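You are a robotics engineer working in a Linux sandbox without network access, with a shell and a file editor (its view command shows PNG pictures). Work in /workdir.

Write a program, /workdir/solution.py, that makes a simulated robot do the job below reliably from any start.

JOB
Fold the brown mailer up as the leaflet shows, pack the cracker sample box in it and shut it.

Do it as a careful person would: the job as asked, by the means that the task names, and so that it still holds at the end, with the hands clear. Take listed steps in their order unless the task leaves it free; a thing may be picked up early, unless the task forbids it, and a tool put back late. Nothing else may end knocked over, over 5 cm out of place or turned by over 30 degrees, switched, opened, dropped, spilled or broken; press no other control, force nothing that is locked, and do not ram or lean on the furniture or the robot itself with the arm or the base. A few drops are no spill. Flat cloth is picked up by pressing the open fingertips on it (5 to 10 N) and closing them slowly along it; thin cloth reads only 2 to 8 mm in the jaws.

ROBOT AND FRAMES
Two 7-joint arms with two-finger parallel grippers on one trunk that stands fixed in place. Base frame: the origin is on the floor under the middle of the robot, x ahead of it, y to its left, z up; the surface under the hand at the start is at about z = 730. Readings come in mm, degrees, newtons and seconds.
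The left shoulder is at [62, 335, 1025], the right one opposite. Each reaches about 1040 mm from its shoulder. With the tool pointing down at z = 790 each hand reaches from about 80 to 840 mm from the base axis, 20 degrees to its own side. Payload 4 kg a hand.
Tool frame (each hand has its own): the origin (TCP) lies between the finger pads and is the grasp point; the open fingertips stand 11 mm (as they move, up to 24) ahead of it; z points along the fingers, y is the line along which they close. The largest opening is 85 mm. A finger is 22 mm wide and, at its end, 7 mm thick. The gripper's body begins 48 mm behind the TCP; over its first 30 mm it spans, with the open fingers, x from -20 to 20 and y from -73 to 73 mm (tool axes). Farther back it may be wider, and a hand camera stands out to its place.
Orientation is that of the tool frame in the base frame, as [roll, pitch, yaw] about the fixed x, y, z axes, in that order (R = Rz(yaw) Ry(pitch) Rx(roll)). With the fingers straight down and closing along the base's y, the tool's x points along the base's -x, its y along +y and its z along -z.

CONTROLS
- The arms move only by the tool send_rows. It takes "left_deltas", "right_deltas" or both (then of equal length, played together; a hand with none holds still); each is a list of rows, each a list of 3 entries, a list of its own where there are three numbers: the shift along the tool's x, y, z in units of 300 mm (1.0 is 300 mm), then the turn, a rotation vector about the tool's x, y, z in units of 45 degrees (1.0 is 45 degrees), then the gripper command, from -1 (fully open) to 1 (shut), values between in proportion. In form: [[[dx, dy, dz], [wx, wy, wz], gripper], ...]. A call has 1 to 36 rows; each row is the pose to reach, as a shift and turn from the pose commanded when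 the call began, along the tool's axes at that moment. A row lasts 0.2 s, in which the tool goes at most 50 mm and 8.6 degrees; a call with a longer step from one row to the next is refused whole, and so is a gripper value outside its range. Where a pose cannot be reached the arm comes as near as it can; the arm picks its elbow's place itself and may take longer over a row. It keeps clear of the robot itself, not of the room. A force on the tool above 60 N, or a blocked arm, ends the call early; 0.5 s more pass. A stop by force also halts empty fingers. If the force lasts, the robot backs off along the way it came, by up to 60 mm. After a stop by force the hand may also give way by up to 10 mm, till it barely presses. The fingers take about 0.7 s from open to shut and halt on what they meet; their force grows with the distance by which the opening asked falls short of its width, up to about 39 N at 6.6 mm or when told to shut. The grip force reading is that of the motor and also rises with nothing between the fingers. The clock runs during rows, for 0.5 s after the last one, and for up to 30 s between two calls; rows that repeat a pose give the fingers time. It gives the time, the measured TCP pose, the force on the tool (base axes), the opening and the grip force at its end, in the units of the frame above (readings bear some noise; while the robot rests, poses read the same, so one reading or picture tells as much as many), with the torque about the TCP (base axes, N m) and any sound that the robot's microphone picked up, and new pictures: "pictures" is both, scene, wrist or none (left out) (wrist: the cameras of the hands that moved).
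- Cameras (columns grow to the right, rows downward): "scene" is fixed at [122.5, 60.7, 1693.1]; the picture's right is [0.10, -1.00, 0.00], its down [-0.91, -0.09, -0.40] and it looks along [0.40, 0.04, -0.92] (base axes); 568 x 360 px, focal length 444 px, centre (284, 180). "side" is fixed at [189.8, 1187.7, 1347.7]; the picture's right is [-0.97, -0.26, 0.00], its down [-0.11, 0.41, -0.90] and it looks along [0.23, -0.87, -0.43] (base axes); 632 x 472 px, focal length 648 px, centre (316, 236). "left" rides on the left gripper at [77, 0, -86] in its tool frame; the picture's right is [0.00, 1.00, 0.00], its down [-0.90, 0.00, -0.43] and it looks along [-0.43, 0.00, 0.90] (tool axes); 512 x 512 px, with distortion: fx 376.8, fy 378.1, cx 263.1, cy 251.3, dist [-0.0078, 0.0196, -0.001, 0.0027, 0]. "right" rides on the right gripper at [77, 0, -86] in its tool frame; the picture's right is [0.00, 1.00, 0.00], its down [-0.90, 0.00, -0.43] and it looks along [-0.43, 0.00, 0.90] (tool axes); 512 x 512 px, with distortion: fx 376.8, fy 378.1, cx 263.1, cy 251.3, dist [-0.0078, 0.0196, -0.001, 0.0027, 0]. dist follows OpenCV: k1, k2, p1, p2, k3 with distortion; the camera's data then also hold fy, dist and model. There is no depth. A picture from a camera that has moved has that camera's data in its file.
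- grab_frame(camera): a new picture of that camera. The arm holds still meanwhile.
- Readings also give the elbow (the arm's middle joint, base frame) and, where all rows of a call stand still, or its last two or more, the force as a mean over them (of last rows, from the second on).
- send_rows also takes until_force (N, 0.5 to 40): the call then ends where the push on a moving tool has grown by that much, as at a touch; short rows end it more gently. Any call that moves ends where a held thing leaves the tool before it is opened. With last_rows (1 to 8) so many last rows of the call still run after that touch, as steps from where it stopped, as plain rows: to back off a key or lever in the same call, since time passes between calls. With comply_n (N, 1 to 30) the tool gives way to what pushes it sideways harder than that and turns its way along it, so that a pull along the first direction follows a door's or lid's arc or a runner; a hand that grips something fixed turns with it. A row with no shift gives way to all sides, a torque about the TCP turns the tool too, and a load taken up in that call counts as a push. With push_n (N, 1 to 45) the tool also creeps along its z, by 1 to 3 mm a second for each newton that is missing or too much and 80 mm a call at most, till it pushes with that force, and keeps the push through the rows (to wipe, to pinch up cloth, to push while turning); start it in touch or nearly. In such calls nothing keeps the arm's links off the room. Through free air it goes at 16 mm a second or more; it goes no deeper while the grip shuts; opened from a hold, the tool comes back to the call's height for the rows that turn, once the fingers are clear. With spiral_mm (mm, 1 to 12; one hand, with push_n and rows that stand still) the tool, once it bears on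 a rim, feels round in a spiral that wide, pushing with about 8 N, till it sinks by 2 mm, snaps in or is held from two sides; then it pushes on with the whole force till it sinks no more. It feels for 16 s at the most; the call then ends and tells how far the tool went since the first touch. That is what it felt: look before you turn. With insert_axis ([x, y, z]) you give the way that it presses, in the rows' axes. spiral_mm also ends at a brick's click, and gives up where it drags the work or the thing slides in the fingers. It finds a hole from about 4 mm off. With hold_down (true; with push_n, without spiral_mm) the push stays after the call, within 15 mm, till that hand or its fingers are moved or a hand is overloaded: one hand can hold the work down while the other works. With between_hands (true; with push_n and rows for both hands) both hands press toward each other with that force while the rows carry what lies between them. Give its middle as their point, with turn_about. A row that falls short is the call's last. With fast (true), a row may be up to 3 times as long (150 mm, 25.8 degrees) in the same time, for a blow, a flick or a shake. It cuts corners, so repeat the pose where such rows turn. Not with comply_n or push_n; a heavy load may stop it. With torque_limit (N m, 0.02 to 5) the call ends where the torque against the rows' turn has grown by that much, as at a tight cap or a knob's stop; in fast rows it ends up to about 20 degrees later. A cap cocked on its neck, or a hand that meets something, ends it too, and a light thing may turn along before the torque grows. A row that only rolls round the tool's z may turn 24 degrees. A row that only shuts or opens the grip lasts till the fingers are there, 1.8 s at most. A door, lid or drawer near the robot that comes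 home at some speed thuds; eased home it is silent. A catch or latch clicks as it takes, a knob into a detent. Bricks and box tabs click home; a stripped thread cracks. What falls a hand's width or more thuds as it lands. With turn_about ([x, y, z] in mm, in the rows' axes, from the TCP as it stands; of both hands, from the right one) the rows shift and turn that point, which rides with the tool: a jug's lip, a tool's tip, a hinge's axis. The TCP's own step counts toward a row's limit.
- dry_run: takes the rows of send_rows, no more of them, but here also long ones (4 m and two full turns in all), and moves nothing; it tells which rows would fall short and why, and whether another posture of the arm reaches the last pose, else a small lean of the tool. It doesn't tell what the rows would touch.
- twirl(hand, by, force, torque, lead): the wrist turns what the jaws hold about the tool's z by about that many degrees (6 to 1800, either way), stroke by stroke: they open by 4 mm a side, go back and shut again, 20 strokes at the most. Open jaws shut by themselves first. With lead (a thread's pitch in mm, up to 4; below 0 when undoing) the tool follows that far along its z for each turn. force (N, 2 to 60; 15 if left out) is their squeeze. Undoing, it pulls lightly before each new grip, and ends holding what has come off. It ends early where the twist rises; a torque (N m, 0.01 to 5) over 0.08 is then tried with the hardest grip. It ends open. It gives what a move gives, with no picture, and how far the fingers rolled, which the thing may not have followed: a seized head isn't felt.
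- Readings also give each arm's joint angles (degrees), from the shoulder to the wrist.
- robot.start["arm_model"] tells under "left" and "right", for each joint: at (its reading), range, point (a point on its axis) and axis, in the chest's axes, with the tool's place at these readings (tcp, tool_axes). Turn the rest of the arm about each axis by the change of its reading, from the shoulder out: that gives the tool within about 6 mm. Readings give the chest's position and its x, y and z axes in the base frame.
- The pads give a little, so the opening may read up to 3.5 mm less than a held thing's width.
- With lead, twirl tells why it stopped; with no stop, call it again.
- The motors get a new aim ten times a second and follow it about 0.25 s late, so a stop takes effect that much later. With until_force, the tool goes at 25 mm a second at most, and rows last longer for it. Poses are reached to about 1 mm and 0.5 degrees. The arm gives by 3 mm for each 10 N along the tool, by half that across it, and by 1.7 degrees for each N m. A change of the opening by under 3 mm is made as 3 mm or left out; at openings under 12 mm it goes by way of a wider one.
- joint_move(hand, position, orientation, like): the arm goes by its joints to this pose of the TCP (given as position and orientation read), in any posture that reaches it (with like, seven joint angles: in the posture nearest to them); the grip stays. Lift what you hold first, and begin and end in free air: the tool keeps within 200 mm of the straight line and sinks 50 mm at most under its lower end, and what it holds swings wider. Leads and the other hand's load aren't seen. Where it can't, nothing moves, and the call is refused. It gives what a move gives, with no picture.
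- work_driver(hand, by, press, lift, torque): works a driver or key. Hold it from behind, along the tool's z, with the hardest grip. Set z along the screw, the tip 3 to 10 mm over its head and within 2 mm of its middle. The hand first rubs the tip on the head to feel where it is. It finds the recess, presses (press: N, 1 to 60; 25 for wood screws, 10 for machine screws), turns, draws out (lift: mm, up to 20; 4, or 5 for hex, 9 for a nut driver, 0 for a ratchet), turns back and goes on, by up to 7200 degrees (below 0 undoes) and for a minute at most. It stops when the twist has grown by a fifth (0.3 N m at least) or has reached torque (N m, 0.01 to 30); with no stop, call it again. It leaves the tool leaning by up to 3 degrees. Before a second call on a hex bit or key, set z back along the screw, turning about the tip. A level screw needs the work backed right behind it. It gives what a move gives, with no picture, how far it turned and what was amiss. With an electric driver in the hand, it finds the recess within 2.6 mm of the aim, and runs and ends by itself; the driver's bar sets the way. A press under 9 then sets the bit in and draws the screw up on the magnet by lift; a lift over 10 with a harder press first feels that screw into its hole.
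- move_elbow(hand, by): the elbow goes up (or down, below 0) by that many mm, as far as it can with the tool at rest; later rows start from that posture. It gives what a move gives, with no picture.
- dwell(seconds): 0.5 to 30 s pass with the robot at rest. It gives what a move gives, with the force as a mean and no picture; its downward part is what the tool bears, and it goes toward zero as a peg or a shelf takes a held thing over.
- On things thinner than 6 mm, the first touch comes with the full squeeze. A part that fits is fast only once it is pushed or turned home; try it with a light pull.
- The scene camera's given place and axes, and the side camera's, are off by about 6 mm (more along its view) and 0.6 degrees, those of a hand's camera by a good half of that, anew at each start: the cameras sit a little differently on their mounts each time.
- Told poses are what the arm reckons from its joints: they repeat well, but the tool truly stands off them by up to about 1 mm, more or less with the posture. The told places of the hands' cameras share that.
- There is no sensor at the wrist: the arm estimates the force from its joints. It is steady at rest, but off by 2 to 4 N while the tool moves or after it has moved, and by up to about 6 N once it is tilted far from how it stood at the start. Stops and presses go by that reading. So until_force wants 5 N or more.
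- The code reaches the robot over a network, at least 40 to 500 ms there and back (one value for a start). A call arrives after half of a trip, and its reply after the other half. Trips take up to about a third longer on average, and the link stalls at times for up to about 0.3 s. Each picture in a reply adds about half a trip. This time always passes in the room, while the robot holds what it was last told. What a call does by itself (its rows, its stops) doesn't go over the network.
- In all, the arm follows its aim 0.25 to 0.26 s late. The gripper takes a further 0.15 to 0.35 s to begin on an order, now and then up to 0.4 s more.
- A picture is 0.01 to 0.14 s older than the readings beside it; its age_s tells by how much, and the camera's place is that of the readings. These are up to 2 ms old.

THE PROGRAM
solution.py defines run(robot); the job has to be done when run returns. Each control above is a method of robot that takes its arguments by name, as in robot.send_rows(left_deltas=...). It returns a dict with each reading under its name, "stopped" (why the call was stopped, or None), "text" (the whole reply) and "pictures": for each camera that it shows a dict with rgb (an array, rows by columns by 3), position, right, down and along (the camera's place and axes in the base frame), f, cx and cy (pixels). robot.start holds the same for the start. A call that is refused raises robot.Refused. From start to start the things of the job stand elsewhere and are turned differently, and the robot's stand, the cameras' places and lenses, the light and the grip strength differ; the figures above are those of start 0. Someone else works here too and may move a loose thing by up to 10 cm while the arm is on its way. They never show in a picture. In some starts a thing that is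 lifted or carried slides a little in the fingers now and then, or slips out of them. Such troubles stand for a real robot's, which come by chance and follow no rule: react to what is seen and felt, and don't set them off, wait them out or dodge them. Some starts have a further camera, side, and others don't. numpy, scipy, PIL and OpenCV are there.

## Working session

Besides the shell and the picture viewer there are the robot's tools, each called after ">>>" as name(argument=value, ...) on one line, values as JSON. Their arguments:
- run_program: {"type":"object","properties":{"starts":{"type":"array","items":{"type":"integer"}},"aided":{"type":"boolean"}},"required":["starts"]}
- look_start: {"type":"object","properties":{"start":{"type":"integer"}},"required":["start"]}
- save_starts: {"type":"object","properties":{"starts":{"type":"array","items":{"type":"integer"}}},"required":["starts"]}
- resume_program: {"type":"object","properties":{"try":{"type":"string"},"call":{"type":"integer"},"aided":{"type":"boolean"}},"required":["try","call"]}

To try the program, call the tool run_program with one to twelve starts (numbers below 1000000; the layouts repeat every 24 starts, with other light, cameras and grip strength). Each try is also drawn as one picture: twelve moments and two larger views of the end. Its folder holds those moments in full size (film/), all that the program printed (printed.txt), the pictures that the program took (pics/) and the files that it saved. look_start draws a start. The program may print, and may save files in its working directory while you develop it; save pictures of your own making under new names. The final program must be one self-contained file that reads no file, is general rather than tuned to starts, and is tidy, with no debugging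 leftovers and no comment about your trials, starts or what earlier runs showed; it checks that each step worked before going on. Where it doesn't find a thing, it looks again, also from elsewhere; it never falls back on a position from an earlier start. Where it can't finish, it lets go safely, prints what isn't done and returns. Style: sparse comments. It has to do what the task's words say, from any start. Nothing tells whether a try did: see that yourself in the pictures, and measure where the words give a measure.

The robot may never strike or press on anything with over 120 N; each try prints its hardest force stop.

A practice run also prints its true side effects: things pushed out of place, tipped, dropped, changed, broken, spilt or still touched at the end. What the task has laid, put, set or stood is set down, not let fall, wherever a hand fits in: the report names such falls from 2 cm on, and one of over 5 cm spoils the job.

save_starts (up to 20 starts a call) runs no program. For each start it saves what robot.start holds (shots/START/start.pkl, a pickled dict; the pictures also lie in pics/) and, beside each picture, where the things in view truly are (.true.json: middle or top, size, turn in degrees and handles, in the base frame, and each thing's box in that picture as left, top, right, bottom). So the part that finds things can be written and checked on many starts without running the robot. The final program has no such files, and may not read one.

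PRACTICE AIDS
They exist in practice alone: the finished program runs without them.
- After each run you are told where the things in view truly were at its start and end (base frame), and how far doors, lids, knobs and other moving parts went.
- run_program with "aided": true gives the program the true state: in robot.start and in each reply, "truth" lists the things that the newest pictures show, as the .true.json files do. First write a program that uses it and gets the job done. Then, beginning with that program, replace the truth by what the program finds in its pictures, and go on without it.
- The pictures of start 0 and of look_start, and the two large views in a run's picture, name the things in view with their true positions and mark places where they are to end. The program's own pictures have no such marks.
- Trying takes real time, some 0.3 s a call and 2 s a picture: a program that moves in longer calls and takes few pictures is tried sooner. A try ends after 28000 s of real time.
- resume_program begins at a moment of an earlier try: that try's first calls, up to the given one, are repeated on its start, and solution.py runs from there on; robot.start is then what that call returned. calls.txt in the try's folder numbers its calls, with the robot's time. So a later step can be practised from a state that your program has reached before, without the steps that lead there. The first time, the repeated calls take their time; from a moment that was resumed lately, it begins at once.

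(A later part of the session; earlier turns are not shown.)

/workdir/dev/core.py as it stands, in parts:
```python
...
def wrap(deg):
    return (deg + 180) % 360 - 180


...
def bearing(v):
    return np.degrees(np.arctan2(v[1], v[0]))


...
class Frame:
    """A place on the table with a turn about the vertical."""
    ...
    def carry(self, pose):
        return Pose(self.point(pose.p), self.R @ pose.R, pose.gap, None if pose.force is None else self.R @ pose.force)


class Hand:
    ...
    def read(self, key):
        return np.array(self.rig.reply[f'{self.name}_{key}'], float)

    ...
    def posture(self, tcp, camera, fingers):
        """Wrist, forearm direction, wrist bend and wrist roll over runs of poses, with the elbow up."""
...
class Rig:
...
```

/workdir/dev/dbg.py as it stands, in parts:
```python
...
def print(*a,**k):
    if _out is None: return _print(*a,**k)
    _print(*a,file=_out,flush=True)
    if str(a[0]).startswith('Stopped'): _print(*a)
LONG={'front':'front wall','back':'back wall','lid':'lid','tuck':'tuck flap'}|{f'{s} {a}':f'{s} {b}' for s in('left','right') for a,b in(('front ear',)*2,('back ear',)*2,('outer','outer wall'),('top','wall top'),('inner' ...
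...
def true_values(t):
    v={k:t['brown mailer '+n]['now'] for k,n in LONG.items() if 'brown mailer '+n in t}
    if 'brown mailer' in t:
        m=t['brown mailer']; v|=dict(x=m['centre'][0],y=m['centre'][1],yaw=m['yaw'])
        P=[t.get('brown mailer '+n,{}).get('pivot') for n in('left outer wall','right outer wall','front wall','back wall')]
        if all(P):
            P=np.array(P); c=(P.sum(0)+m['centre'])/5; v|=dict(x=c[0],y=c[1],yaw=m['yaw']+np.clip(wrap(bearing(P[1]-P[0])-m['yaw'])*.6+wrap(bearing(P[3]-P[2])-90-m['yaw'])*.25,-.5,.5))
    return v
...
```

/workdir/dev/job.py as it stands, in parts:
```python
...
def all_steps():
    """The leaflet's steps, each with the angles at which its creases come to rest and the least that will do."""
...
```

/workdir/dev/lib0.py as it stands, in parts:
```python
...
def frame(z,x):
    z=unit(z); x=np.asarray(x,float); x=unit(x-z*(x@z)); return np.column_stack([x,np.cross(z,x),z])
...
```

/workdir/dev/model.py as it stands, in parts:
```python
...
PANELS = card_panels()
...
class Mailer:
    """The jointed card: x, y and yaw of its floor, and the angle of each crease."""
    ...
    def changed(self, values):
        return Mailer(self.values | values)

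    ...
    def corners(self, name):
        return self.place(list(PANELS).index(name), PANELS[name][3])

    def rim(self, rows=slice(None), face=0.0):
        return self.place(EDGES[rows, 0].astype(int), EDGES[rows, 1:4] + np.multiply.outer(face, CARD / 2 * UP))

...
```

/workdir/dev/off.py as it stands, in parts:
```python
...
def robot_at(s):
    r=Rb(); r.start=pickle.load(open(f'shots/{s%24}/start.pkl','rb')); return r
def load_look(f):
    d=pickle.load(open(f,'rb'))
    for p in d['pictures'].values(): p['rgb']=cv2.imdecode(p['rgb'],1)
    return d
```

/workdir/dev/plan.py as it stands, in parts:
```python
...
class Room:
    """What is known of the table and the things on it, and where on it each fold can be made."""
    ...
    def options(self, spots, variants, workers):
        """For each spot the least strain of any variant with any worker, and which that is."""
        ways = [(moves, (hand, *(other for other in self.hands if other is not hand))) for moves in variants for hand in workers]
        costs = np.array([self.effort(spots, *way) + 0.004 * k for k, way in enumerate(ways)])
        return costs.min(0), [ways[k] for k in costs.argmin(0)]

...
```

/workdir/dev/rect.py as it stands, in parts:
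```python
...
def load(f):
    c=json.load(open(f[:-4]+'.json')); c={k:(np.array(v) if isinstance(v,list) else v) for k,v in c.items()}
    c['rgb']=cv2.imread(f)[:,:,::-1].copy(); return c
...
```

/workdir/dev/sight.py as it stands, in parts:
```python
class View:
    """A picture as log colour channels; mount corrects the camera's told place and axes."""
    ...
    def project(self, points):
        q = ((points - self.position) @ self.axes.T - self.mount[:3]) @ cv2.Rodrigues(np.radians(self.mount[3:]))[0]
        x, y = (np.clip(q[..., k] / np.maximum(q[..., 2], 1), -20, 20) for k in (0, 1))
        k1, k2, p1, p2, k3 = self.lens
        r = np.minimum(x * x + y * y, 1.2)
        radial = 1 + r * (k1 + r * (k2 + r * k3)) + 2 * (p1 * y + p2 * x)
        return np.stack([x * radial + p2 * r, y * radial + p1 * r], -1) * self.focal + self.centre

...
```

```bash
cd /workdir && cat dev/job.py dev/mk.py dev/off.py dev/ed.py dev/t7.py dev/t9.py dev/mont.py
```

```text
Step = namedtuple('Step', 'name fold rest least')


def all_steps():
    """The leaflet's steps, each with the angles at which its creases come to rest and the least that will do."""
    ears, walls, wings = [], [], []
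    for s, side in SIDES.items():
        both = f'{side} front ear', f'{side} back ear'
        ears.append(Step(f'turn the {side} ears in', partial(fold_ears, s=s), dict.fromkeys(both, 80), dict.fromkeys(both, 62)))
        walls.append(Step(f'roll the {side} wall over and lock it', partial(fold_side, s=s),
                          {f'{side} outer': 90, f'{side} top': 86, f'{side} inner': 94} | dict.fromkeys(('front', 'back', *both), 89),
                          {f'{side} outer': 80, f'{side} top': 70, f'{side} inner': 70}))
        wings.append(Step(f'bend the {side} wing in', partial(fold_wing, s=s), {f'{side} wing': 100}, {f'{side} wing': 88}))
    return [Step('fold the front wall up', fold_front, {'front': 82}, {'front': 68}),
            Step('lift the lid off the table', lift_lid, {'lid': 20}, {'lid': 12}),
            Step('fold the back wall up', fold_back, {'back': 82, 'lid': -31, 'left back ear': -27, 'right back ear': -27}, {'back': 68}),
            *ears, *walls, Step('pack the cracker box', lay_in, {}, {}), *wings,
            Step('bend the tuck flap in', fold_tuck, {'tuck': 56}, {'tuck': 42}),
            Step('shut the lid', shut_lid, {'lid': 90, 'tuck': 90, 'left wing': 90, 'right wing': 90}, {'lid': 84, 'tuck': 80})]


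class Job:
    def __init__(self, robot):
        self.rig = Rig(robot)
        self.hands = self.rig.left, self.rig.right
        self.mounts = {name: np.zeros(6) for name in ('scene', 'left', 'right')}
        self.steps, self.mailer, self.room = all_steps(), None, None

    def look(self):
        self.rig.play({hand: [hand.aim] for hand in self.hands}, pictures='both')
        return [View(name, self.rig.reply['pictures'][name], mount) for name, mount in self.mounts.items()]

    def flight(self, hand, poses):
        """A clear way to the first of these poses, after which the arm also reaches the others."""
        for unwound in False, True:
            if unwound:
                hand.unwind()
            for height in self.mailer.rim()[:, 2].max() - TABLE + 75, 335:
                for path in hand.flights(poses[0], height):
                    if self.room.passes(path) and hand.reaches(hand.line([*path, *poses])):
                        return hand.line(path)
            if hand.aim.p[2] < TABLE + 280:
                return None

    def fly(self, goals):
        """Takes the hands to poses in free air."""
        self.rig.play({hand: self.flight(hand, [goal]) or hand.line(hand.flights(goal, 335)[0]) for hand, goal in goals.items()})
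        for hand in goals:
            if hand.wound:
                hand.unwind()

    def view(self, target):
        self.fly({hand: self.room.lookout(hand, target) for hand in self.hands})
        return self.look()

    def survey(self):
        """Finds the blank, calibrates the cameras on its outline, and finds what stands around it."""
        wide = views = [View(name, picture, np.zeros(6)) for name, picture in self.rig.reply['pictures'].items()]
        self.room = Room(self.hands, np.zeros((0, 4)), find_leaflet(wide)[0], None)
        self.mailer = mailer = Mailer({'x': 0, 'y': 0, 'yaw': 0})
        steady = []
        for swing, roll, y in [(-20, 70, 0), (10, 35, 200), (0, 0, -150)] * 3:
            found, score = search_mailer(views, mailer, ground((550, 0), 600, 8), range(0, 360, 5))
            target = found.frame.point([0, 50, 0]) if score > 0.35 else np.array([520, y, TABLE])
            poses = {hand: viewpoint(hand, target, swing, roll) for hand in self.hands}
            self.fly({hand: pose if self.room.hovering(hand, pose) < 0.7 else self.room.lookout(hand, target) for hand, pose in poses.items()})
            views = self.look()
            found, agreeing = fit(views, search_mailer(views, found, ground(target, 480, 8), range(0, 360, 5))[0])
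            print('survey',score,found.frame.spot,agreeing)  #DEV
            steady = steady * bool(travel(found.frame.spot, mailer.frame.spot) < 12) + views if agreeing > 200 else []
            mailer = found
            if len(steady) >= 9:
                break
        else:
            raise Failed('the flat mailer was not found')
        self.mailer, _ = fit(steady, mailer, mounts=list(self.mounts.values()))
        leaflet, score = find_leaflet(wide + steady)
        edges = find_table(wide + steady, self.mailer.frame.o)
        self.room = Room(self.hands, edges[edges[:, :3] @ leaflet.o < edges[:, 3] - 200], leaflet, None)
        self.locate_crackers(wide + steady, self.mailer.frame.o, 550)
        report(self,'survey',self.mailer,leaflet=score)  #DEV

    def locate_crackers(self, views, centre, half):
        grid = ground(centre, half, 5)
        frame, score = find_crackers(views, grid, (self.room.inland(grid) > 0) & (self.room.off_leaflet(grid) > 0))
        report_crackers(self,frame,score)  #DEV
        if score > 0.17:
            self.room.crackers = frame
        return score > 0.17

    def measure(self, expected):
        guess = self.mailer.changed(expected)
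        before, self.mailer = self.mailer, max(self.mailer, guess, key=lambda mailer: mailer.rim()[:, 2].max())
        views = self.view(guess.frame.point([0, 30, 30]))
        self.mailer = report(self,'measure',guess,before=before.values)  #DEV

    def undisturbed(self):
        views = self.look()
        return travel(report(self,'check',self.mailer).frame.spot, self.mailer.frame.spot) < 5  #DEV

    def act(self, hand, move):
        poses = [hand.pressing(pose) for pose in move.poses]
        for part in [[pose] for pose in poses] if move.expect == 'click' else [poses]:
            path = hand.line(part, move.step) + part[-1:] * round(move.wait / 0.2)
            if move.expect == 'ground':
                self.rig.play({hand: path}, carrying=True, until_force=7)
                return hand.pose.p[2] < poses[-1].p[2] + 12
            if not self.rig.play({hand: path}, carrying=move.expect == 'crackers'):
                print('    wanted give',np.linalg.norm(poses[-1].p-move.poses[-1].p),len(path)); show(self,hand)  #DEV
                return False
            show(self,hand)  #DEV
            if move.expect == 'click' and 'click' in self.rig.reply['text']:
                return True
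        return {None: True, 'click': False, 'card': 1 < hand.pose.gap < 9, 'crackers': hand.read('gripper_force') > 5}[move.expect]

    def perform(self, moves, hands):
        """Plays moves given in the base frame: None if they were not begun, else whether they went as planned."""
        runs = {hand: [pose for move in moves if move.role == role for pose in move.poses] for role, hand in enumerate(hands)}
        for hand in self.hands:
            if not runs.get(hand):
                self.fly({hand: self.room.refuge(hand, [hands[0].aim.p, *(pose.p for pose in runs[hands[0]])])})
        flights = {hand: self.flight(hand, poses) for hand, poses in runs.items() if poses}
        if not all(flights.values()):
            raise OutOfReach
        for move in moves:
            hand = hands[move.role]
            arrived = hand not in flights or self.rig.play({hand: flights.pop(hand)})
            if arrived and move is moves[0] and not self.undisturbed():
                return None
            if not (arrived and self.act(hand, move)):
                print('ABORT at',moves.index(move) if 0 else [i for i,m in enumerate(moves) if m is move],move.expect)  #DEV
                self.let_go([hand for hand in hands if runs[hand] and hand not in flights])
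                return False
        return True

    def let_go(self, hands):
        for hand in hands:
            p, R, gap, _ = hand.pose
            eased = Pose(p + 2 * UP, R, min(gap + 20, 85))
            hand.go(eased, eased, eased)
            hand.go(eased._replace(p=p - 80 * R[:, 2]), step=20)

    def shift(self, route):
        for hand, handle, spots in route:
            stops = [self.mailer.frame.spot, *spots]
            run = np.vstack([between(a, b, int(travel(a, b) / 15) + 2) for a, b in zip(stops, stops[1:])])
            moved = self.perform(slide(handle, run), (hand,))
            self.measure(dict(zip(('x', 'y', 'yaw'), run[-1])) if moved else {})
            if travel(self.mailer.frame.spot, run[-1]) > 30:
                return

    def plan(self, effort, shunned):
        mailer, variants = self.mailer, []
        for step in self.steps[:6]:
            variants.append(list(step.fold(mailer, effort)))
            mailer = mailer.changed(step.rest)
        workers = self.room.pickers() if self.steps[0].fold is lay_in else self.hands
        return lambda room: room.plan(self.mailer, variants[0], variants[1:], workers, shunned)

    def done(self, step):
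        if step.fold is lay_in:
            return self.room.crackers is not None and np.all(np.abs(self.mailer.frame.local(self.room.crackers.o))[:2] < [45, 36])
        return all(self.mailer[name] >= angle for name, angle in step.least.items())

    def make(self, step):
        shunned, tries = [], 0
        for _ in range(12):
            if self.done(step):
                return
            if tries == 4:
                break
            planner = self.plan(min(1 + 0.15 * tries, 1.3), shunned)
            plan = planner(self.room)
            print(f'PLAN {step.name} try {tries} strain {plan.strain:.2f}',plan.spot,plan.hands[0].name,len(plan.route))  #DEV
            try:
                if step.fold is not lay_in and self.cleared_the_way(planner, plan.strain):
                    continue
                if plan.strain > 2.5:
                    break
                if plan.route:
                    self.shift(plan.route)
                elif step.fold is lay_in:
                    tries += self.carry(self.mailer.frame, plan.hands[0]) is not None
                else:
                    went = self.perform([move._replace(poses=[self.mailer.frame.carry(pose) for pose in move.poses]) for move in plan.moves], plan.hands)
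                    tries += went is not None
                    self.measure(step.rest if went else {})
            except OutOfReach:
                print('OUT OF REACH')  #DEV
                shunned.append(plan.spot)
        raise Failed(f'could not {step.name}')

    def cleared_the_way(self, planner, strain_now):
        """Moves the cracker box if the fold then goes much better."""
        if strain_now < 0.6 or self.room.crackers is None or planner(self.room.with_crackers(None)).strain > strain_now - 0.3:
            return False
        cost, place, hand = min(((cost + planner(self.room.with_crackers(place)).strain, place, hand)
                                 for cost, place, hand in self.room.asides(self.mailer)), key=lambda option: option[0], default=[np.inf] * 3)
        print('ASIDE',cost,cost<9 and place.spot)  #DEV
        if cost < strain_now:
            self.carry(place, hand)
        return cost < strain_now

    def carry(self, goal, hand):
        """Takes the cracker box to goal, on the table or in the mailer."""
        went = None
        if self.inspect_crackers(hand, self.room.crackers.o):
            went = self.perform(self.room.carrying(self.mailer, goal, hand), (hand,))
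            self.measure({})
            self.inspect_crackers(hand, goal.o if went else self.room.crackers.o)
        return went

    def inspect_crackers(self, hand, place):
        other, = set(self.hands) - {hand}
        self.fly({hand: self.room.lookout(hand, place), other: self.room.refuge(other, [place, self.mailer.frame.o])})
        return self.locate_crackers(self.look(), place, 400)

    def work(self):
        if not resumed(self):  #DEV
            self.survey()
        while self.steps:
            checkpoint(self)  #DEV
            self.make(self.steps[0])
            if self.steps.pop(0).fold is lay_in:
                self.room.crackers = None


class OutOfReach(Exception):
    pass


def run(robot):
    job = Job(robot)
    try:
        job.work()
    except (Failed, robot.Refused) as reason:
        print(f'Stopped: {reason}. Not done: {", ".join(step.name for step in job.steps)}.')
# mk.py [stop=N] [run step]: builds solution.py; with run and step, prints the call to resume from
import sys,pickle,base64,os
rest=[a for a in sys.argv[1:] if '=' not in a]; opts=dict(a.split('=') for a in sys.argv[1:] if '=' in a); saved=''
if rest:
    d='runs/'+rest[0]; s=pickle.load(open(d+'/state.pkl','rb'))[int(rest[1])]
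    calls=[l.split() for l in open(d+'/calls.txt') if l.split()[0].isdigit()]
    print('resume',rest[0],min(calls,key=lambda l:abs(float(l[1])-s['t']))[:4]); saved=base64.b64encode(pickle.dumps(s)).decode()
open('solution.py','w').write(''.join(open(f'dev/{p}.py').read() for p in 'core dbg model sight fit skills plan job'.split())+f'\nSAVED={saved!r}\nSTOP={opts.get("stop",0)}\n'+(open(opts['add']).read() if 'add' in opts else ''))
compile(open('solution.py').read(),'solution.py','exec')
import pickle,json,sys,time,glob,os
SAVED='';OFFLINE=1
exec(''.join(open(f'dev/{p}.py').read() for p in 'core dbg model sight fit skills plan job'.split()))
class Rb: pass
def robot_at(s):
    r=Rb(); r.start=pickle.load(open(f'shots/{s%24}/start.pkl','rb')); return r
def load_look(f):
    d=pickle.load(open(f,'rb'))
    for p in d['pictures'].values(): p['rgb']=cv2.imdecode(p['rgb'],1)
    return d
def sub(f,a,b):
    f='dev/'+f+'.py'; s=open(f).read(); assert s.count(a)==1,(f,s.count(a),a); open(f,'w').write(s.replace(a,b))
def block(f,a,z,b):
    f='dev/'+f+'.py'; s=open(f).read(); i=s.index(a); j=s.index(z,i+1) if z else len(s); open(f,'w').write(s[:i]+b+s[j:])
exec(open('dev/off.py').read())
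np.set_printoptions(precision=0,suppress=True); LAY=pickle.load(open('dev/layouts.pkl','rb')); ST=all_steps()[:int(os.environ.get('N',12))]; ALL=all_steps()
for s in map(int,sys.argv[1:]):
    rig=Rig(robot_at(s)); F,E,m,c=LAY[s]; F=Frame(*F); E=np.array([e for e in E if -110<wrap(bearing(e)-F.yaw)<20])
    room=Room((rig.left,rig.right),E,F,Frame(*c) if not os.environ.get('NOC') else None); M=Mailer(dict(zip(('x','y','yaw'),m))); out=[]; t=time.time()
    for i,st in enumerate(ST):
        later=[];N=M.changed(st.rest)
        for g in ALL[i+1:i+6]: later.append(list(g.fold(N,1))); N=N.changed(g.rest)
        pl=lambda r:r.plan(M,list(st.fold(M,1)),later,room.pickers() if i==7 else room.hands); P=pl(room)
        if P.strain>.6 and i<7 and pl(room.with_crackers(None)).strain<P.strain-.3:
            A=[(c+pl(room.with_crackers(p)).strain,p,h) for c,p,h in room.asides(M)]; c,*a=min(A,key=lambda o:o[0])
            if c<P.strain: out.append(f'C{len(A)}{room.crackers.spot}{a[0].spot}{a[1].name[0]}'.replace('.','')); room.carrying(M,*a); room.crackers=a[0]; P=pl(room)
        out.append((f'>{len(P.route)}{P.spot}'.replace('.','') if P.route else '')+f'{"FlBeesspwwtL"[i]}{P.hands[0].name[0]}{P.strain:.1f}')
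        M=M.changed(st.rest|dict(zip(('x','y','yaw'),P.spot)))
        if i==7: room.carrying(M,M.frame,P.hands[0]); room.crackers=None
    print(s,m,re.sub(' +',' ',' '.join(out)),f'{time.time()-t:.0f}s',flush=True)
exec(open('dev/off.py').read()); LAY=pickle.load(open('dev/layouts.pkl','rb'))
_s=strain; LOGS=[]
def strain(v,a,b):
    x=_s(v,a,b)
    if np.size(x) and x.max()>.1: LOGS.append(f'{np.ravel(v)[0]:.0f}({a}..{b})')
    return x
s=int(sys.argv[1]); i=int(sys.argv[2]); rig=Rig(robot_at(s)); F,E,m,c=LAY[s]; F=Frame(*F); E=np.array([e for e in E if -110<wrap(bearing(e)-F.yaw)<20]); room=Room((rig.left,rig.right),E,F,None); ST=all_steps()
for m in sys.argv[3:]:
    M=Mailer(dict(zip(('x','y','yaw'),eval(m)))); res=[]
    for st in ST[:i]: M=M.changed(st.rest)
    for k,mv in enumerate(ST[i].fold(M,1)):
        for h in (room.hands,room.hands[::-1]):
            LOGS.clear(); c=room.effort(M.frame.spot[None],mv,h)[0]+room.crowding(M,M.frame.spot); res.append((round(float(c),2),k,h[0].name,' '.join(LOGS)))
    print(m,*sorted(res)[:3])
import sys,cv2,numpy as np,glob
out=sys.argv[1]; cols=int(sys.argv[2]); sc=float(sys.argv[3]); fs=sys.argv[4:]
ims=[]
for f in fs:
    im=cv2.imread(f); im=cv2.resize(im,None,fx=sc,fy=sc,interpolation=cv2.INTER_CUBIC if sc>1 else cv2.INTER_AREA)
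    cv2.putText(im,f.split('/')[-1][:-4],(3,15),0,0.5,(0,255,255),1); ims.append(im)
H=max(i.shape[0] for i in ims); W=max(i.shape[1] for i in ims)
rows=(len(ims)+cols-1)//cols
M=np.zeros((rows*H,cols*W,3),np.uint8)
for k,im in enumerate(ims): M[k//cols*H:k//cols*H+im.shape[0],k%cols*W:k%cols*W+im.shape[1]]=im
cv2.imwrite(out,M)
```

```bash
cd /workdir && ls runs/051_start8 | head -80; grep -v '^  [0-9]*s ' runs/051_start8/log.txt | cut -c1-200
```

```text
calls.txt
film
film.png
log.txt
look01.pkl
look02.pkl
look03.pkl
look04.pkl
look05.pkl
look06.pkl
look07.pkl
look08.pkl
look09.pkl
look10.pkl
look11.pkl
look12.pkl
look13.pkl
look14.pkl
look15.pkl
look16.pkl
look17.pkl
look18.pkl
look19.pkl
look20.pkl
look21.pkl
look22.pkl
look23.pkl
look24.pkl
look25.pkl
look26.pkl
look27.pkl
look28.pkl
look29.pkl
look30.pkl
look31.pkl
look32.pkl
look33.pkl
look34.pkl
look35.pkl
look36.pkl
look37.pkl
look38.pkl
look39.pkl
look40.pkl
look41.pkl
pics
printed.txt
solution.py
state.pkl
survey 0.7406813006534755 [ 542.1  -62.2 -135.6] 443
UNWIND left [ 39   0  10 114   3  35 -99]
    to [-75 -18 -82 113 -38  43 -58]
UNWIND right [  7  -4  19 118 -25  43 -40]
    to [-32  -3 -17 117 -29  45 -36]
survey 0.7948230832122093 [ 540.2  -62.3 -135.6] 391
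UNWIND left [-115  -32 -103   86  -45   77  -75]
    to [ 66  25  68  89 -37  71 -81]
survey 0.7599173612372819 [ 544.   -63.9 -136.4] 412
  crackers [ 458.4 -320.   -18. ] 0.35 err [ 1.4  0.  -1. ] 0
SURVEY 39s [ 541.4  -65.  -135.8] true-model 1.0 -0.7 -0.0 
  leaflet err [ -2.5 -13.5   2. ] 0.2795693874359131 edges [(120, -207), (-150, -76)]
CHECKPOINT 0 39.1 [array([ 66,  25,  68,  89, -37,  71, -81]), array([-21,  13, -19,  92,  -9,  64, -82])]
PLAN fold the front wall up try 0 strain 0.25 [ 670.   -30.  -135.8] left 1
CHECK 49s [ 541.4  -65.  -135.8] true-model 1.0 -0.7 -0.0 
   >> stopped in row 3 (right hand): the held thing left the tool; the commanded pose is now the measured one
MEASURE 69s [ 670.   -30.  -135.8] true-model 22.0 -6.1 -1.2 
PLAN fold the front wall up try 0 strain 0.06 [ 650.  -41. -137.] left 0
CHECK 76s [ 650.  -41. -137.] true-model 0.0 0.0 0.0 
   >> stopped in row 3 (left hand): the held thing left the tool; the commanded pose is now the measured one
   >> stopped in row 4 (right hand): the held thing left the tool; the commanded pose is now the measured one
MEASURE 122s [ 650.  -41. -137.] true-model 0.6 3.6 0.0 F=86(82) lfe=-22(0) rfe=-22(-0)
CHECKPOINT 1 122.0 [array([ 56,  26,  60,  87, -38,  63, -77]), array([-14,  17, -20,  89,  -5,  55, -90])]
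PLAN lift the lid off the table try 0 strain 0.16 [ 610.  -30. -170.] right 1
CHECK 130s [ 652.  -44. -137.] true-model 0.0 0.0 0.0 F=86 lfe=-22 rfe=-22
MEASURE 146s [ 610.  -30. -170.] true-model 0.0 0.0 0.0 F=86 lfe=-22 rfe=-22
PLAN lift the lid off the table try 0 strain 0.00 [ 610.  -30. -170.] right 0
CHECK 152s [ 610.  -30. -170.] true-model 0.4 -0.1 -0.1 F=86 lfe=-22 rfe=-22
MEASURE 178s [ 610.  -30. -170.] true-model 0.5 -3.1 0.0 F=86 L=21 lfe=-22 rfe=-22
CHECKPOINT 2 178.5 [array([ 58,  24,  61,  88, -35,  67, -80]), array([-11,  15, -18,  90,  -6,  59, -91])]
PLAN fold the back wall up try 0 strain 0.37 [ 490. -150.  -20.] left 1
CHECK 189s [ 609.  -27. -170.] true-model -0.2 0.0 -0.1 F=86 L=21 lfe=-22 rfe=-22
MEASURE 215s [ 490. -150.  -20.] true-model -1.7 0.5 -0.2 F=86 L=21 lfe=-22 rfe=-22
PLAN fold the back wall up try 0 strain 0.12 [ 488.6 -149.   -20.2] left 0
CHECK 220s [ 488.6 -149.   -20.2] true-model 0.0 0.0 0.0 F=86 L=21 lfe=-22 rfe=-22
MEASURE 272s [ 488.6 -149.   -20.2] true-model -0.7 -0.5 0.3 F=86 B=81 L=-28(-31) lfe=-22 lbe=-17(-27) rfe=-22
CHECKPOINT 3 272.2 [array([ 68,  24,  60,  87, -32,  74, -93]), array([-24,  12, -22,  93,  -8,  69, -84])]
PLAN turn the right ears in try 0 strain 0.20 [ 640.  -30. -100.] right 1
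CHECK 281s [ 487.8 -149.2  -19.9] true-model 0.0 0.0 0.0 F=86 B=81 L=-28 lfe=-22 lbe=-17 rfe=-22 rbe=-17
MEASURE 302s [ 640.  -30. -100.] true-model 0.2 -1.0 0.0 L=-28 lfe=-22 rfe=-22 rbe=-17
PLAN turn the right ears in try 0 strain 0.01 [ 639.  -30. -100.] right 0
CHECK 308s [ 639.  -30. -100.] true-model 0.4 0.3 0.0 F=86 B=78 L=-28 lfe=-22 lbe=-17 rfe=-22 rbe=-17
   >> stopped in row 4 (left hand): the held thing left the tool; the commanded pose is now the measured one
MEASURE 349s [ 639.  -30. -100.] true-model 0.0 0.0 0.0 L=-28 lfe=-22 rfe=85(80) rbe=82
CHECKPOINT 4 348.9 [array([ 52,  24,  57,  88, -36,  63, -75]), array([  4,  16,   0,  89, -12,  56, -87])]
PLAN turn the left ears in try 0 strain 0.13 [ 639.  -30. -100.] left 0
CHECK 355s [ 639.  -30. -100.] true-model 0.0 -0.2 -0.0 F=77 B=78 L=-28 lfe=-22 lbe=-17 rfe=85 rbe=82
MEASURE 395s [ 639.  -30. -100.] true-model 1.2 -0.8 0.0 L=-28 lfe=86(80) lbe=82 rfe=85 rbe=82
CHECKPOINT 5 395.2 [array([ 46,  21,  47,  88, -31,  60, -79]), array([  4,  16,   0,  89, -12,  56, -87])]
PLAN roll the right wall over and lock it try 0 strain 0.02 [ 638.  -31. -100.] right 0
CHECK 405s [ 638.  -31. -100.] true-model -0.4 -0.3 0.0 F=79 B=76 L=-28 lfe=86 lbe=82 rfe=85 rbe=82
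   >> stopped in row 3 (right hand): the held thing left the tool; the commanded pose is now the measured one
   >> heard: click, click
   >> stopped in row 4 (left hand): the held thing left the tool; the commanded pose is now the measured one
UNWIND right [ -22   20  -39   88 -173  -55   77]
    to [ 40  20  50  90 -33  62 -69]
MEASURE 489s [ 638.  -31. -100.] true-model -3.1 0.5 0.0 L=-28 lfe=86 lbe=82 rfe=90 rbe=90 ro=90 rt=86 ri=94
CHECKPOINT 6 489.4 [array([ 45,  21,  44,  88, -29,  60, -81]), array([ 40,  20,  50,  90, -33,  62, -69])]
PLAN roll the left wall over and lock it try 0 strain 0.15 [ 640. -120.  -90.] left 1
CHECK 503s [ 639.  -28. -100.] true-model 0.3 -0.4 0.2 F=88 B=88 L=-28 lfe=86 lbe=82 rfe=90 rbe=90 ro=90 rt=86 ri=94
MEASURE 525s [ 640. -120.  -90.] true-model -0.0 -1.0 0.0 L=-28 lfe=86 lbe=82 rfe=90 rbe=90 ro=90 rt=86 ri=94
PLAN roll the left wall over and lock it try 0 strain 0.00 [ 639. -120.  -90.] left 0
CHECK 530s [ 639. -120.  -90.] true-model 0.0 0.0 0.0 F=90 B=88 L=-28 lfe=86 lbe=82 rfe=90 rbe=90 ro=90 rt=86 ri=94
   >> heard: click, click
   >> stopped in row 4 (right hand): the held thing left the tool; the commanded pose is now the measured one
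UNWIND left [ -10   33  -61   80 -144  -62   40]
    to [ 53  25  44  83 -29  60 -91]
MEASURE 605s [ 639. -120.  -90.] true-model 3.0 -1.0 0.0 L=-28 lfe=90 lo=90 lt=79(86) li=100(94) rfe=90 rbe=90 ro=90 rt=85 ri=94
CHECKPOINT 7 605.2 [array([ 53,  25,  44,  83, -29,  60, -91]), array([ 25,  19,  44,  90, -33,  64, -60])]
PLAN pack the cracker box try 0 strain 0.00 [ 638. -123.  -90.] right 0
  crackers [ 456.4 -322.   -12. ] 0.39 err [-0.6 -2.   5. ] 0
CHECK 619s [ 638. -123.  -90.] true-model 0.0 0.0 0.0 F=90 B=89 L=-28 lfe=90 lt=79 li=100 rfe=90 rbe=90 ro=90 rt=85 ri=94
MEASURE 640s [ 638. -123.  -90.] true-model 0.0 0.0 0.0 lfe=90 lbe=90 lo=90 lt=79 li=100 rfe=90 rbe=90 ro=90 rt=85 ri=94
  crackers [ 638. -124.  -94.] 0.35 err [ 0.  1. -1.] 0
CHECKPOINT 8 645.2 [array([ 46,  17,  47,  91, -18,  77, -87]), array([ 28,  19,  53,  91, -34,  69, -55])]
PLAN bend the right wing in try 0 strain 0.15 [ 550. -120. -130.] right 1
CHECK 657s [ 638. -123.  -90.] true-model 0.0 0.2 0.0 F=90 B=89 L=-28 lfe=90 lbe=90 lo=90 lt=79 li=100 rfe=90 rbe=90 ro=90 rt=85 ri=94
MEASURE 677s [ 550. -120. -130.] true-model 0.0 0.0 0.0 F=90 L=-29 lfe=90 lo=90 lt=79 li=100 rbe=90 ro=90 rt=85 ri=94
PLAN bend the right wing in try 0 strain 0.00 [ 550. -120. -130.] right 0
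CHECK 683s [ 550. -120. -130.] true-model -0.3 -0.3 0.1 F=90 B=89 L=-29 lfe=90 lbe=90 lo=90 lt=79 li=100 rfe=90 ro=90 rt=85 ri=94
MEASURE 736s [ 550. -120. -130.] true-model -0.1 -1.4 0.0 F=90 L=-28 lfe=90 lo=90 lt=79 li=100 rbe=90 ro=90 rt=85 ri=94 rw=95(100)
CHECKPOINT 9 735.5 [array([ 57,  23,  44,  82, -26,  67, -98]), array([ 23,  15,  42,  92, -26,  70, -63])]
PLAN bend the left wing in try 0 strain 0.15 [ 490. -120.  -80.] left 1
CHECK 751s [ 549. -119. -130.] true-model -0.4 -0.1 0.2 F=90 B=90 L=-28 lfe=90 lbe=90 lo=90 lt=79 li=100 rfe=90 rbe=90 ro=90 rt=85 ri=94
MEASURE 772s [ 490. -120.  -80.] true-model -1.2 -0.8 0.0 L=-28 lbe=90 lo=90 lt=79 li=100 rfe=90 rbe=90 ro=90 rt=85 ri=94 rw=95
PLAN bend the left wing in try 0 strain 0.00 [ 489. -119.  -80.] left 0
CHECK 777s [ 489. -119.  -80.] true-model 0.0 0.2 0.0 F=90 B=90 L=-28 lfe=90 lo=90 lt=79 li=100 rfe=90 rbe=90 ro=90 rt=85 ri=94 rw=95
MEASURE 830s [ 489. -119.  -80.] true-model 0.0 0.0 0.0 L=-27 lbe=90 lo=90 lt=79 li=100 lw=94(100) rfe=90 rbe=90 ro=90 rt=85 ri=94 rw=95
CHECKPOINT 10 830.4 [array([  43,   18,   24,   86,  -17,   67, -105]), array([ 27,  12,  40,  94, -22,  72, -70])]
PLAN bend the tuck flap in try 0 strain 0.03 [ 489. -119.  -80.] left 0
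CHECK 836s [ 489. -119.  -80.] true-model -0.1 -0.4 0.2 F=90 B=90 L=-27 lfe=90 lo=90 lt=79 li=100 rfe=90 rbe=90 ro=90 rt=85 ri=94 rw=95
MEASURE 874s [ 489. -119.  -80.] true-model 0.0 0.0 0.0 L=-29 T=55 lbe=90 lo=90 lt=79 li=100 lw=94 rfe=90 rbe=90 ro=90 rt=85 ri=94 rw=95
CHECKPOINT 11 873.9 [array([ 56,  19,  42,  86, -24,  69, -99]), array([ 28,  13,  42,  94, -23,  72, -69])]
PLAN shut the lid try 0 strain 0.16 [ 490. -120.  -20.] left 1
CHECK 882s [ 489. -119.  -80.] true-model -0.1 -0.4 0.2 F=90 B=91 L=-29 lfe=90 lbe=90 lo=90 lt=79 li=100 rfe=90 rbe=90 ro=90 rt=85 ri=94
MEASURE 900s [ 490. -120.  -20.] true-model -0.3 0.9 0.0 F=90 B=90 L=-29 T=55 lfe=90 lbe=90 lt=79 lw=94 rfe=90 ro=90 rt=85 ri=94 rw=95
PLAN shut the lid try 0 strain 0.01 [ 490. -119.  -20.] left 0
CHECK 907s [ 490. -119.  -20.] true-model -0.1 -0.4 0.0 F=90 B=90 T=55 lfe=90 lo=90 lt=79 li=100 rfe=90 rbe=90 ro=90 rt=85 ri=94 rw=95
MEASURE 959s [ 490. -119.  -20.] true-model -1.0 -8.9 0.0 F=89 B=91 L=91 T=89 lfe=90 lbe=90 lt=79 lw=94(90) rfe=90 ro=90 rt=85 ri=94 rw=95(90)
```

```bash
cd /workdir && ls runs | tail -30; ls runs/*.png | tail -5; du -sh runs; df -h . | tail -1; nproc; free -g
```

```text
029_start2
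030_start2
031_start2
032_start2
033_start2
034_start2
035_start2
036_start2
037_start2
038_start2
039_start2
040_start2
041_start2
042_start2
043_start2
044_start2
045_start14
045_start5
045_start6
046_start2
047_start10
047_start2
048_start10
048_start2
049_start10
049_start6
049_start8
050_start10
051_start10
051_start8
804M	runs
/dev/vda        252G  2.3G   79G   3% /
2
               total        used        free      shared  buff/cache   available
Mem:               3           0           3           0           0           3
Swap:              0           0           0ls: cannot access 'runs/*.png': No such file or directory
```

View /workdir/runs/051_start8/film.png

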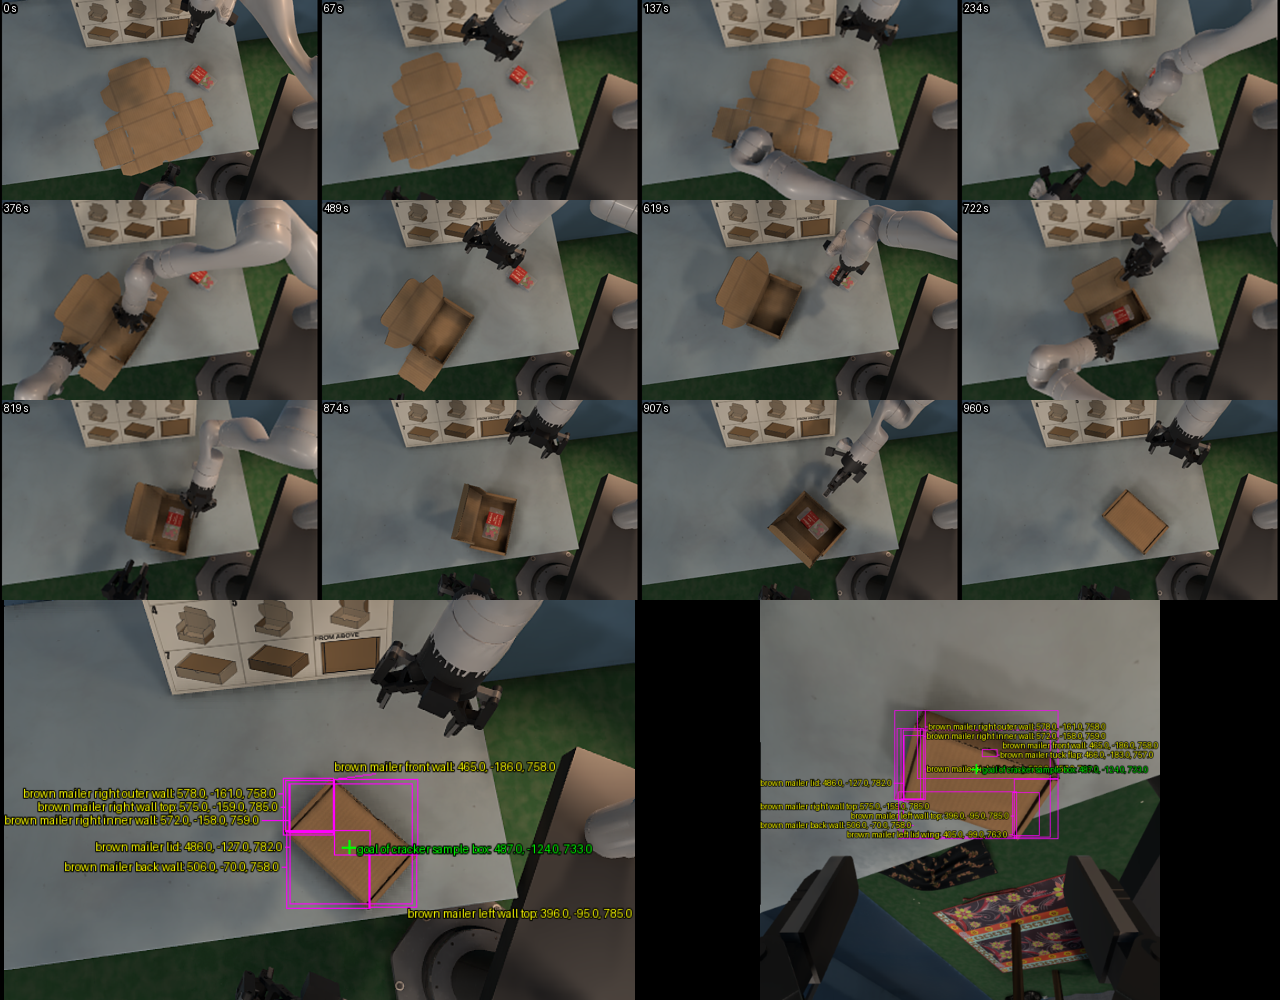

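```bash
cd /workdir && cat > dev/t12.py <<'E'
exec(open('dev/off.py').read()); LAY=pickle.load(open('dev/layouts.pkl','rb'))
np.set_printoptions(precision=0,suppress=True)
def go(s,i,m):
    rig=Rig(robot_at(s)); F,E,_,c=LAY[s]; F=Frame(*F); E=np.array([e for e in E if -110<wrap(bearing(e)-F.yaw)<20]); room=Room((rig.left,rig.right),E,F,None); ST=all_steps()
    M=Mailer(dict(zip(('x','y','yaw'),m)))
    for st in ST[:i]: M=M.changed(st.rest)
    V=list(ST[i].fold(M,1)); (c,),((mv,hs),)=room.options(M.frame.spot[None],V,room.hands)
    print(m,c,[k for k,v in enumerate(V) if v is mv],hs[0].name)
    P=[M.frame.carry(p) for x in mv if x.role==0 for p in x.poses][:17:2]; h=hs[0]
    p=np.array([x.p for x in P]);R=np.array([x.R for x in P]); w,f,b,r=h.posture(p,R[...,0],R[...,2])
    for k in range(len(P)): print(p[k],w[k],w[k]-314*f[k],round(b[k]),round(r[k]),round(np.linalg.norm(w[k]-h.shoulder)),R[k,:,0]*10,R[k,:,2]*10)
go(10,10,(520,120,-150));go(10,10,(550,90,-150));go(8,10,(489,-119,-80))
E
python3 dev/t12.py; grep -h -A1 'PLAN bend the tuck' runs/04*/log.txt | head -20
```

```text
(520, 120, -150) 0.046190403615181605 [0] right
[558. -55. 958.] [ 406. -265. 1126.] [ 252. -296. 1398.] 39 26 366 [ 8. -0.  6.] [ 5.  7. -5.]
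[544. -38. 923.] [ 391. -248. 1091.] [ 277. -278. 1382.] 41 23 348 [ 8. -0.  6.] [ 5.  7. -5.]
[541. -34. 926.] [ 377. -223. 1107.] [ 255. -267. 1392.] 34 16 345 [7. 0. 7.] [ 5.  6. -6.]
[536. -24. 929.] [ 346. -169. 1125.] [ 220. -242. 1403.] 23 0 344 [6. 2. 8.] [ 6.  5. -6.]
[530. -14. 929.] [ 314. -113. 1127.] [ 201. -212. 1402.] 24 -18 351 [5. 4. 8.] [ 7.  3. -6.]
[524.  -4. 926.] [ 282.  -59. 1111.] [ 192. -171. 1390.] 35 -32 364 [4. 6. 7.] [ 8.  2. -6.]
[519.   5. 921.] [ 254.  -10. 1079.] [ 188. -121. 1365.] 48 -42 382 [3. 7. 6.] [ 9.  0. -5.]
[515.  12. 912.] [ 231.   30. 1033.] [ 185.  -69. 1327.] 61 -46 403 [3. 8. 5.] [ 9. -1. -4.]
[512.  17. 902.] [215.  58. 977.] [ 184.  -22. 1279.] 73 -46 425 [2. 9. 3.] [10. -1. -2.]
(550, 90, -150) 0.04873847593294245 [0] right
[588. -85. 958.] [ 436. -295. 1126.] [ 268. -313. 1391.] 40 32 390 [ 8. -0.  6.] [ 5.  7. -5.]
[574. -68. 923.] [ 421. -278. 1091.] [ 291. -299. 1376.] 42 31 370 [ 8. -0.  6.] [ 5.  7. -5.]
[571. -64. 926.] [ 407. -253. 1107.] [ 270. -286. 1387.] 35 25 364 [7. 0. 7.] [ 5.  6. -6.]
[566. -54. 929.] [ 376. -199. 1125.] [ 237. -259. 1400.] 23 10 357 [6. 2. 8.] [ 6.  5. -6.]
[560. -44. 929.] [ 344. -143. 1127.] [ 218. -229. 1401.] 22 -7 356 [5. 4. 8.] [ 7.  3. -6.]
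[554. -34. 926.] [ 312.  -89. 1111.] [ 210. -189. 1390.] 33 -22 362 [4. 6. 7.] [ 8.  2. -6.]
[549. -25. 921.] [ 284.  -40. 1079.] [ 209. -139. 1367.] 46 -33 374 [3. 7. 6.] [ 9.  0. -5.]
[545. -18. 912.] [ 261.   -0. 1033.] [ 210.  -86. 1330.] 60 -40 390 [3. 8. 5.] [ 9. -1. -4.]
[542. -13. 902.] [245.  28. 977.] [ 212.  -38. 1282.] 72 -41 410 [2. 9. 3.] [10. -1. -2.]
(489, -119, -80) 0.07853976306197855 [2] left
[648. -36. 958.] [ 711.  216. 1126.] [ 421.  269. 1235.] 82 -60 667 [ 5. -6.  6.] [-2. -8. -5.]
[626. -35. 923.] [ 688.  216. 1091.] [ 417.  268. 1241.] 77 -66 641 [ 5. -6.  6.] [-2. -8. -5.]
[621. -36. 926.] [ 660.  211. 1107.] [ 397.  266. 1270.] 70 -72 616 [ 4. -6.  7.] [-1. -8. -6.]
[609. -38. 929.] [ 599.  200. 1125.] [ 357.  261. 1316.] 56 -80 562 [ 2. -6.  8.] [ 0. -8. -6.]
[598. -40. 929.] [ 535.  189. 1127.] [ 321.  255. 1347.] 42 -86 505 [ 0. -6.  8.] [ 2. -7. -6.]
[587. -42. 926.] [ 473.  178. 1111.] [ 297.  245. 1362.] 33 -89 448 [-2. -7.  7.] [ 4. -7. -6.]
[577. -44. 921.] [ 417.  168. 1079.] [ 292.  227. 1361.] 37 -89 396 [-3. -7.  6.] [ 5. -7. -5.]
[569. -45. 912.] [ 372.  160. 1033.] [ 307.  197. 1338.] 54 -89 356 [-5. -7.  5.] [ 6. -7. -4.]
[563. -46. 902.] [340. 155. 977.] [ 336.  157. 1290.] 75 -91 335 [-6. -8.  3.] [ 7. -7. -2.]
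```

```bash
cd /workdir && for r in 045_start5 045_start6 045_start14 049_start6 049_start8 049_start10 051_start8 051_start10; do echo $r $(stat -c %y runs/$r/solution.py | cut -c12-19) $(ls runs/$r/look01.pkl 2>/dev/null | xargs -r stat -c %y | cut -c12-19) $(stat -c %y runs/$r/log.txt | cut -c12-19) $(stat -c %y runs/$r/film.png | cut -c12-19) $(tail -1 runs/$r/calls.txt|cut -c1-60); done; ls -l --time-style=full-iso runs/051_start8/pics | awk '{print $7,$9}' | grep scene.png | cut -c1-8,19- | tr '\n' ' '; cat runs/051_start8/printed.txt | head -20
```

```text
045_start5 22:56:37 00:00:00 9 22.9 s send_rows
045_start6 22:56:37 00:00:00 9 24.5 s send_rows
045_start14 22:56:37 00:00:00 10 33.6 s send_rows
049_start6 23:54:13 23:54:31 00:00:40 00:00:00 287 439.1 s send_rows
049_start8 23:54:12 23:54:46 23:58:41 00:00:00 100 243.0 s send_rows
049_start10 23:54:13 23:54:33 23:56:18 00:00:00 81 130.4 s send_rows
051_start8 00:03:56 00:04:31 00:24:40 00:00:00 440 959.2 s send_rows
051_start10 00:03:56 00:04:17 00:24:14 00:00:00 546 935.3 s send_rows
00:00:00 000_scene.png 00:00:00 006_scene.png 00:00:00 014_scene.png 00:00:00 020_scene.png 00:00:00 026_scene.png 00:00:00 040_scene.png 00:00:00 045_scene.png 00:00:00 068_scene.png 00:00:00 074_scene.png 00:00:00 086_scene.png 00:00:00 090_scene.png 00:00:00 106_scene.png 00:00:00 111_scene.png 00:00:00 124_scene.png 00:00:00 128_scene.png 00:00:00 150_scene.png 00:00:00 155_scene.png 00:00:00 166_scene.png 00:00:00 170_scene.png 00:00:00 189_scene.png 00:00:00 193_scene.png 00:00:00 210_scene.png 00:00:00 215_scene.png 00:00:00 252_scene.png 00:00:00 258_scene.png 00:00:00 269_scene.png 00:00:00 273_scene.png 00:00:00 305_scene.png 00:00:00 309_scene.png 00:00:00 314_scene.png 00:00:00 326_scene.png 00:00:00 330_scene.png 00:00:00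 336_scene.png 00:00:00 346_scene.png 00:00:00 350_scene.png 00:00:00 371_scene.png 00:00:00 377_scene.png 00:00:00 388_scene.png 00:00:00 392_scene.png 00:00:00 413_scene.png 00:00:00 417_scene.png 00:00:00 434_scene.png 00:00:00 439_scene.png 00:00:00 449_scene.png 00:00:00 453_scene.png 00:00:00 476_scene.png stat: cannot statx 'runs/045_start5/log.txt': No such file or directory
stat: cannot statx 'runs/045_start6/log.txt': No such file or directory
stat: cannot statx 'runs/045_start14/log.txt': No such file or directory
```

```bash
cd /workdir && cat >> dev/off.py <<'E'
def views_of(d): return [View(n,d['pictures'][n],m) for n,m in d['mounts'].items()]
def true_mailer(d): return Mailer(d['guess']|{k:a for k,a in d['last'].items() if k in LONG}|true_values(d['truth']))
def overlay(d,V,Ms,size=330,half=None):
    out=[]
    for v in V:
        im=np.ascontiguousarray(d['pictures'][v.name]['rgb'][...,::-1]); P=v.project(Ms[0].rim()); c=(P.min(0)+P.max(0))/2; h=half or min(max(np.ptp(P,axis=0))/2+25,300); k=size/2/h
        if h==300: c=np.array(im.shape[1::-1])/2
        im=cv2.warpAffine(im,np.array([[k,0,size/2-k*c[0]],[0,k,size/2-k*c[1]]]),(size,size),flags=cv2.INTER_CUBIC); im=np.uint8(255*(im/255)**.7)
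        for M,col in zip(Ms[1:],((0,255,0),(255,0,255),(255,255,0))):
            for n in PANELS: cv2.polylines(im,[np.int32(np.clip((v.project(M.corners(n))-c)*k+size/2,-3000,3000)*16)],True,col,1,cv2.LINE_AA,4)
        out.append(im)
    return np.hstack(out)
def sheet(rows,cols,f='v/a.png'):
    rows=rows+[rows[0]*0]*(-len(rows)%cols); cv2.imwrite(f,np.vstack([np.hstack(rows[i:i+cols]) for i in range(0,len(rows),cols)]))
E
cat > dev/t13.py <<'E'
exec(open('dev/off.py').read())
rows=[];seen=set()
for f in sorted(glob.glob(sys.argv[1]+'/look*.pkl')):
    d=load_look(f)
    if d['tag']==sys.argv[2] and (d['tag']=='check' or any(d['guess'][k]!=d['before'][k] for k in LONG)) and d['step'] in eval(sys.argv[3]):
        im=overlay(d,views_of(d),[true_mailer(d)],300); cv2.putText(im,f"{f[-6:-4]} s{d['step']}",(3,15),0,.5,(0,255,255)); rows.append(im)
sheet(rows,2)
E
python3 dev/t13.py runs/051_start8 measure "(0,1,2,4,5,6,8,9,10,11)"; ls runs/*/look*.pkl | wc -l
```

```text
225
```

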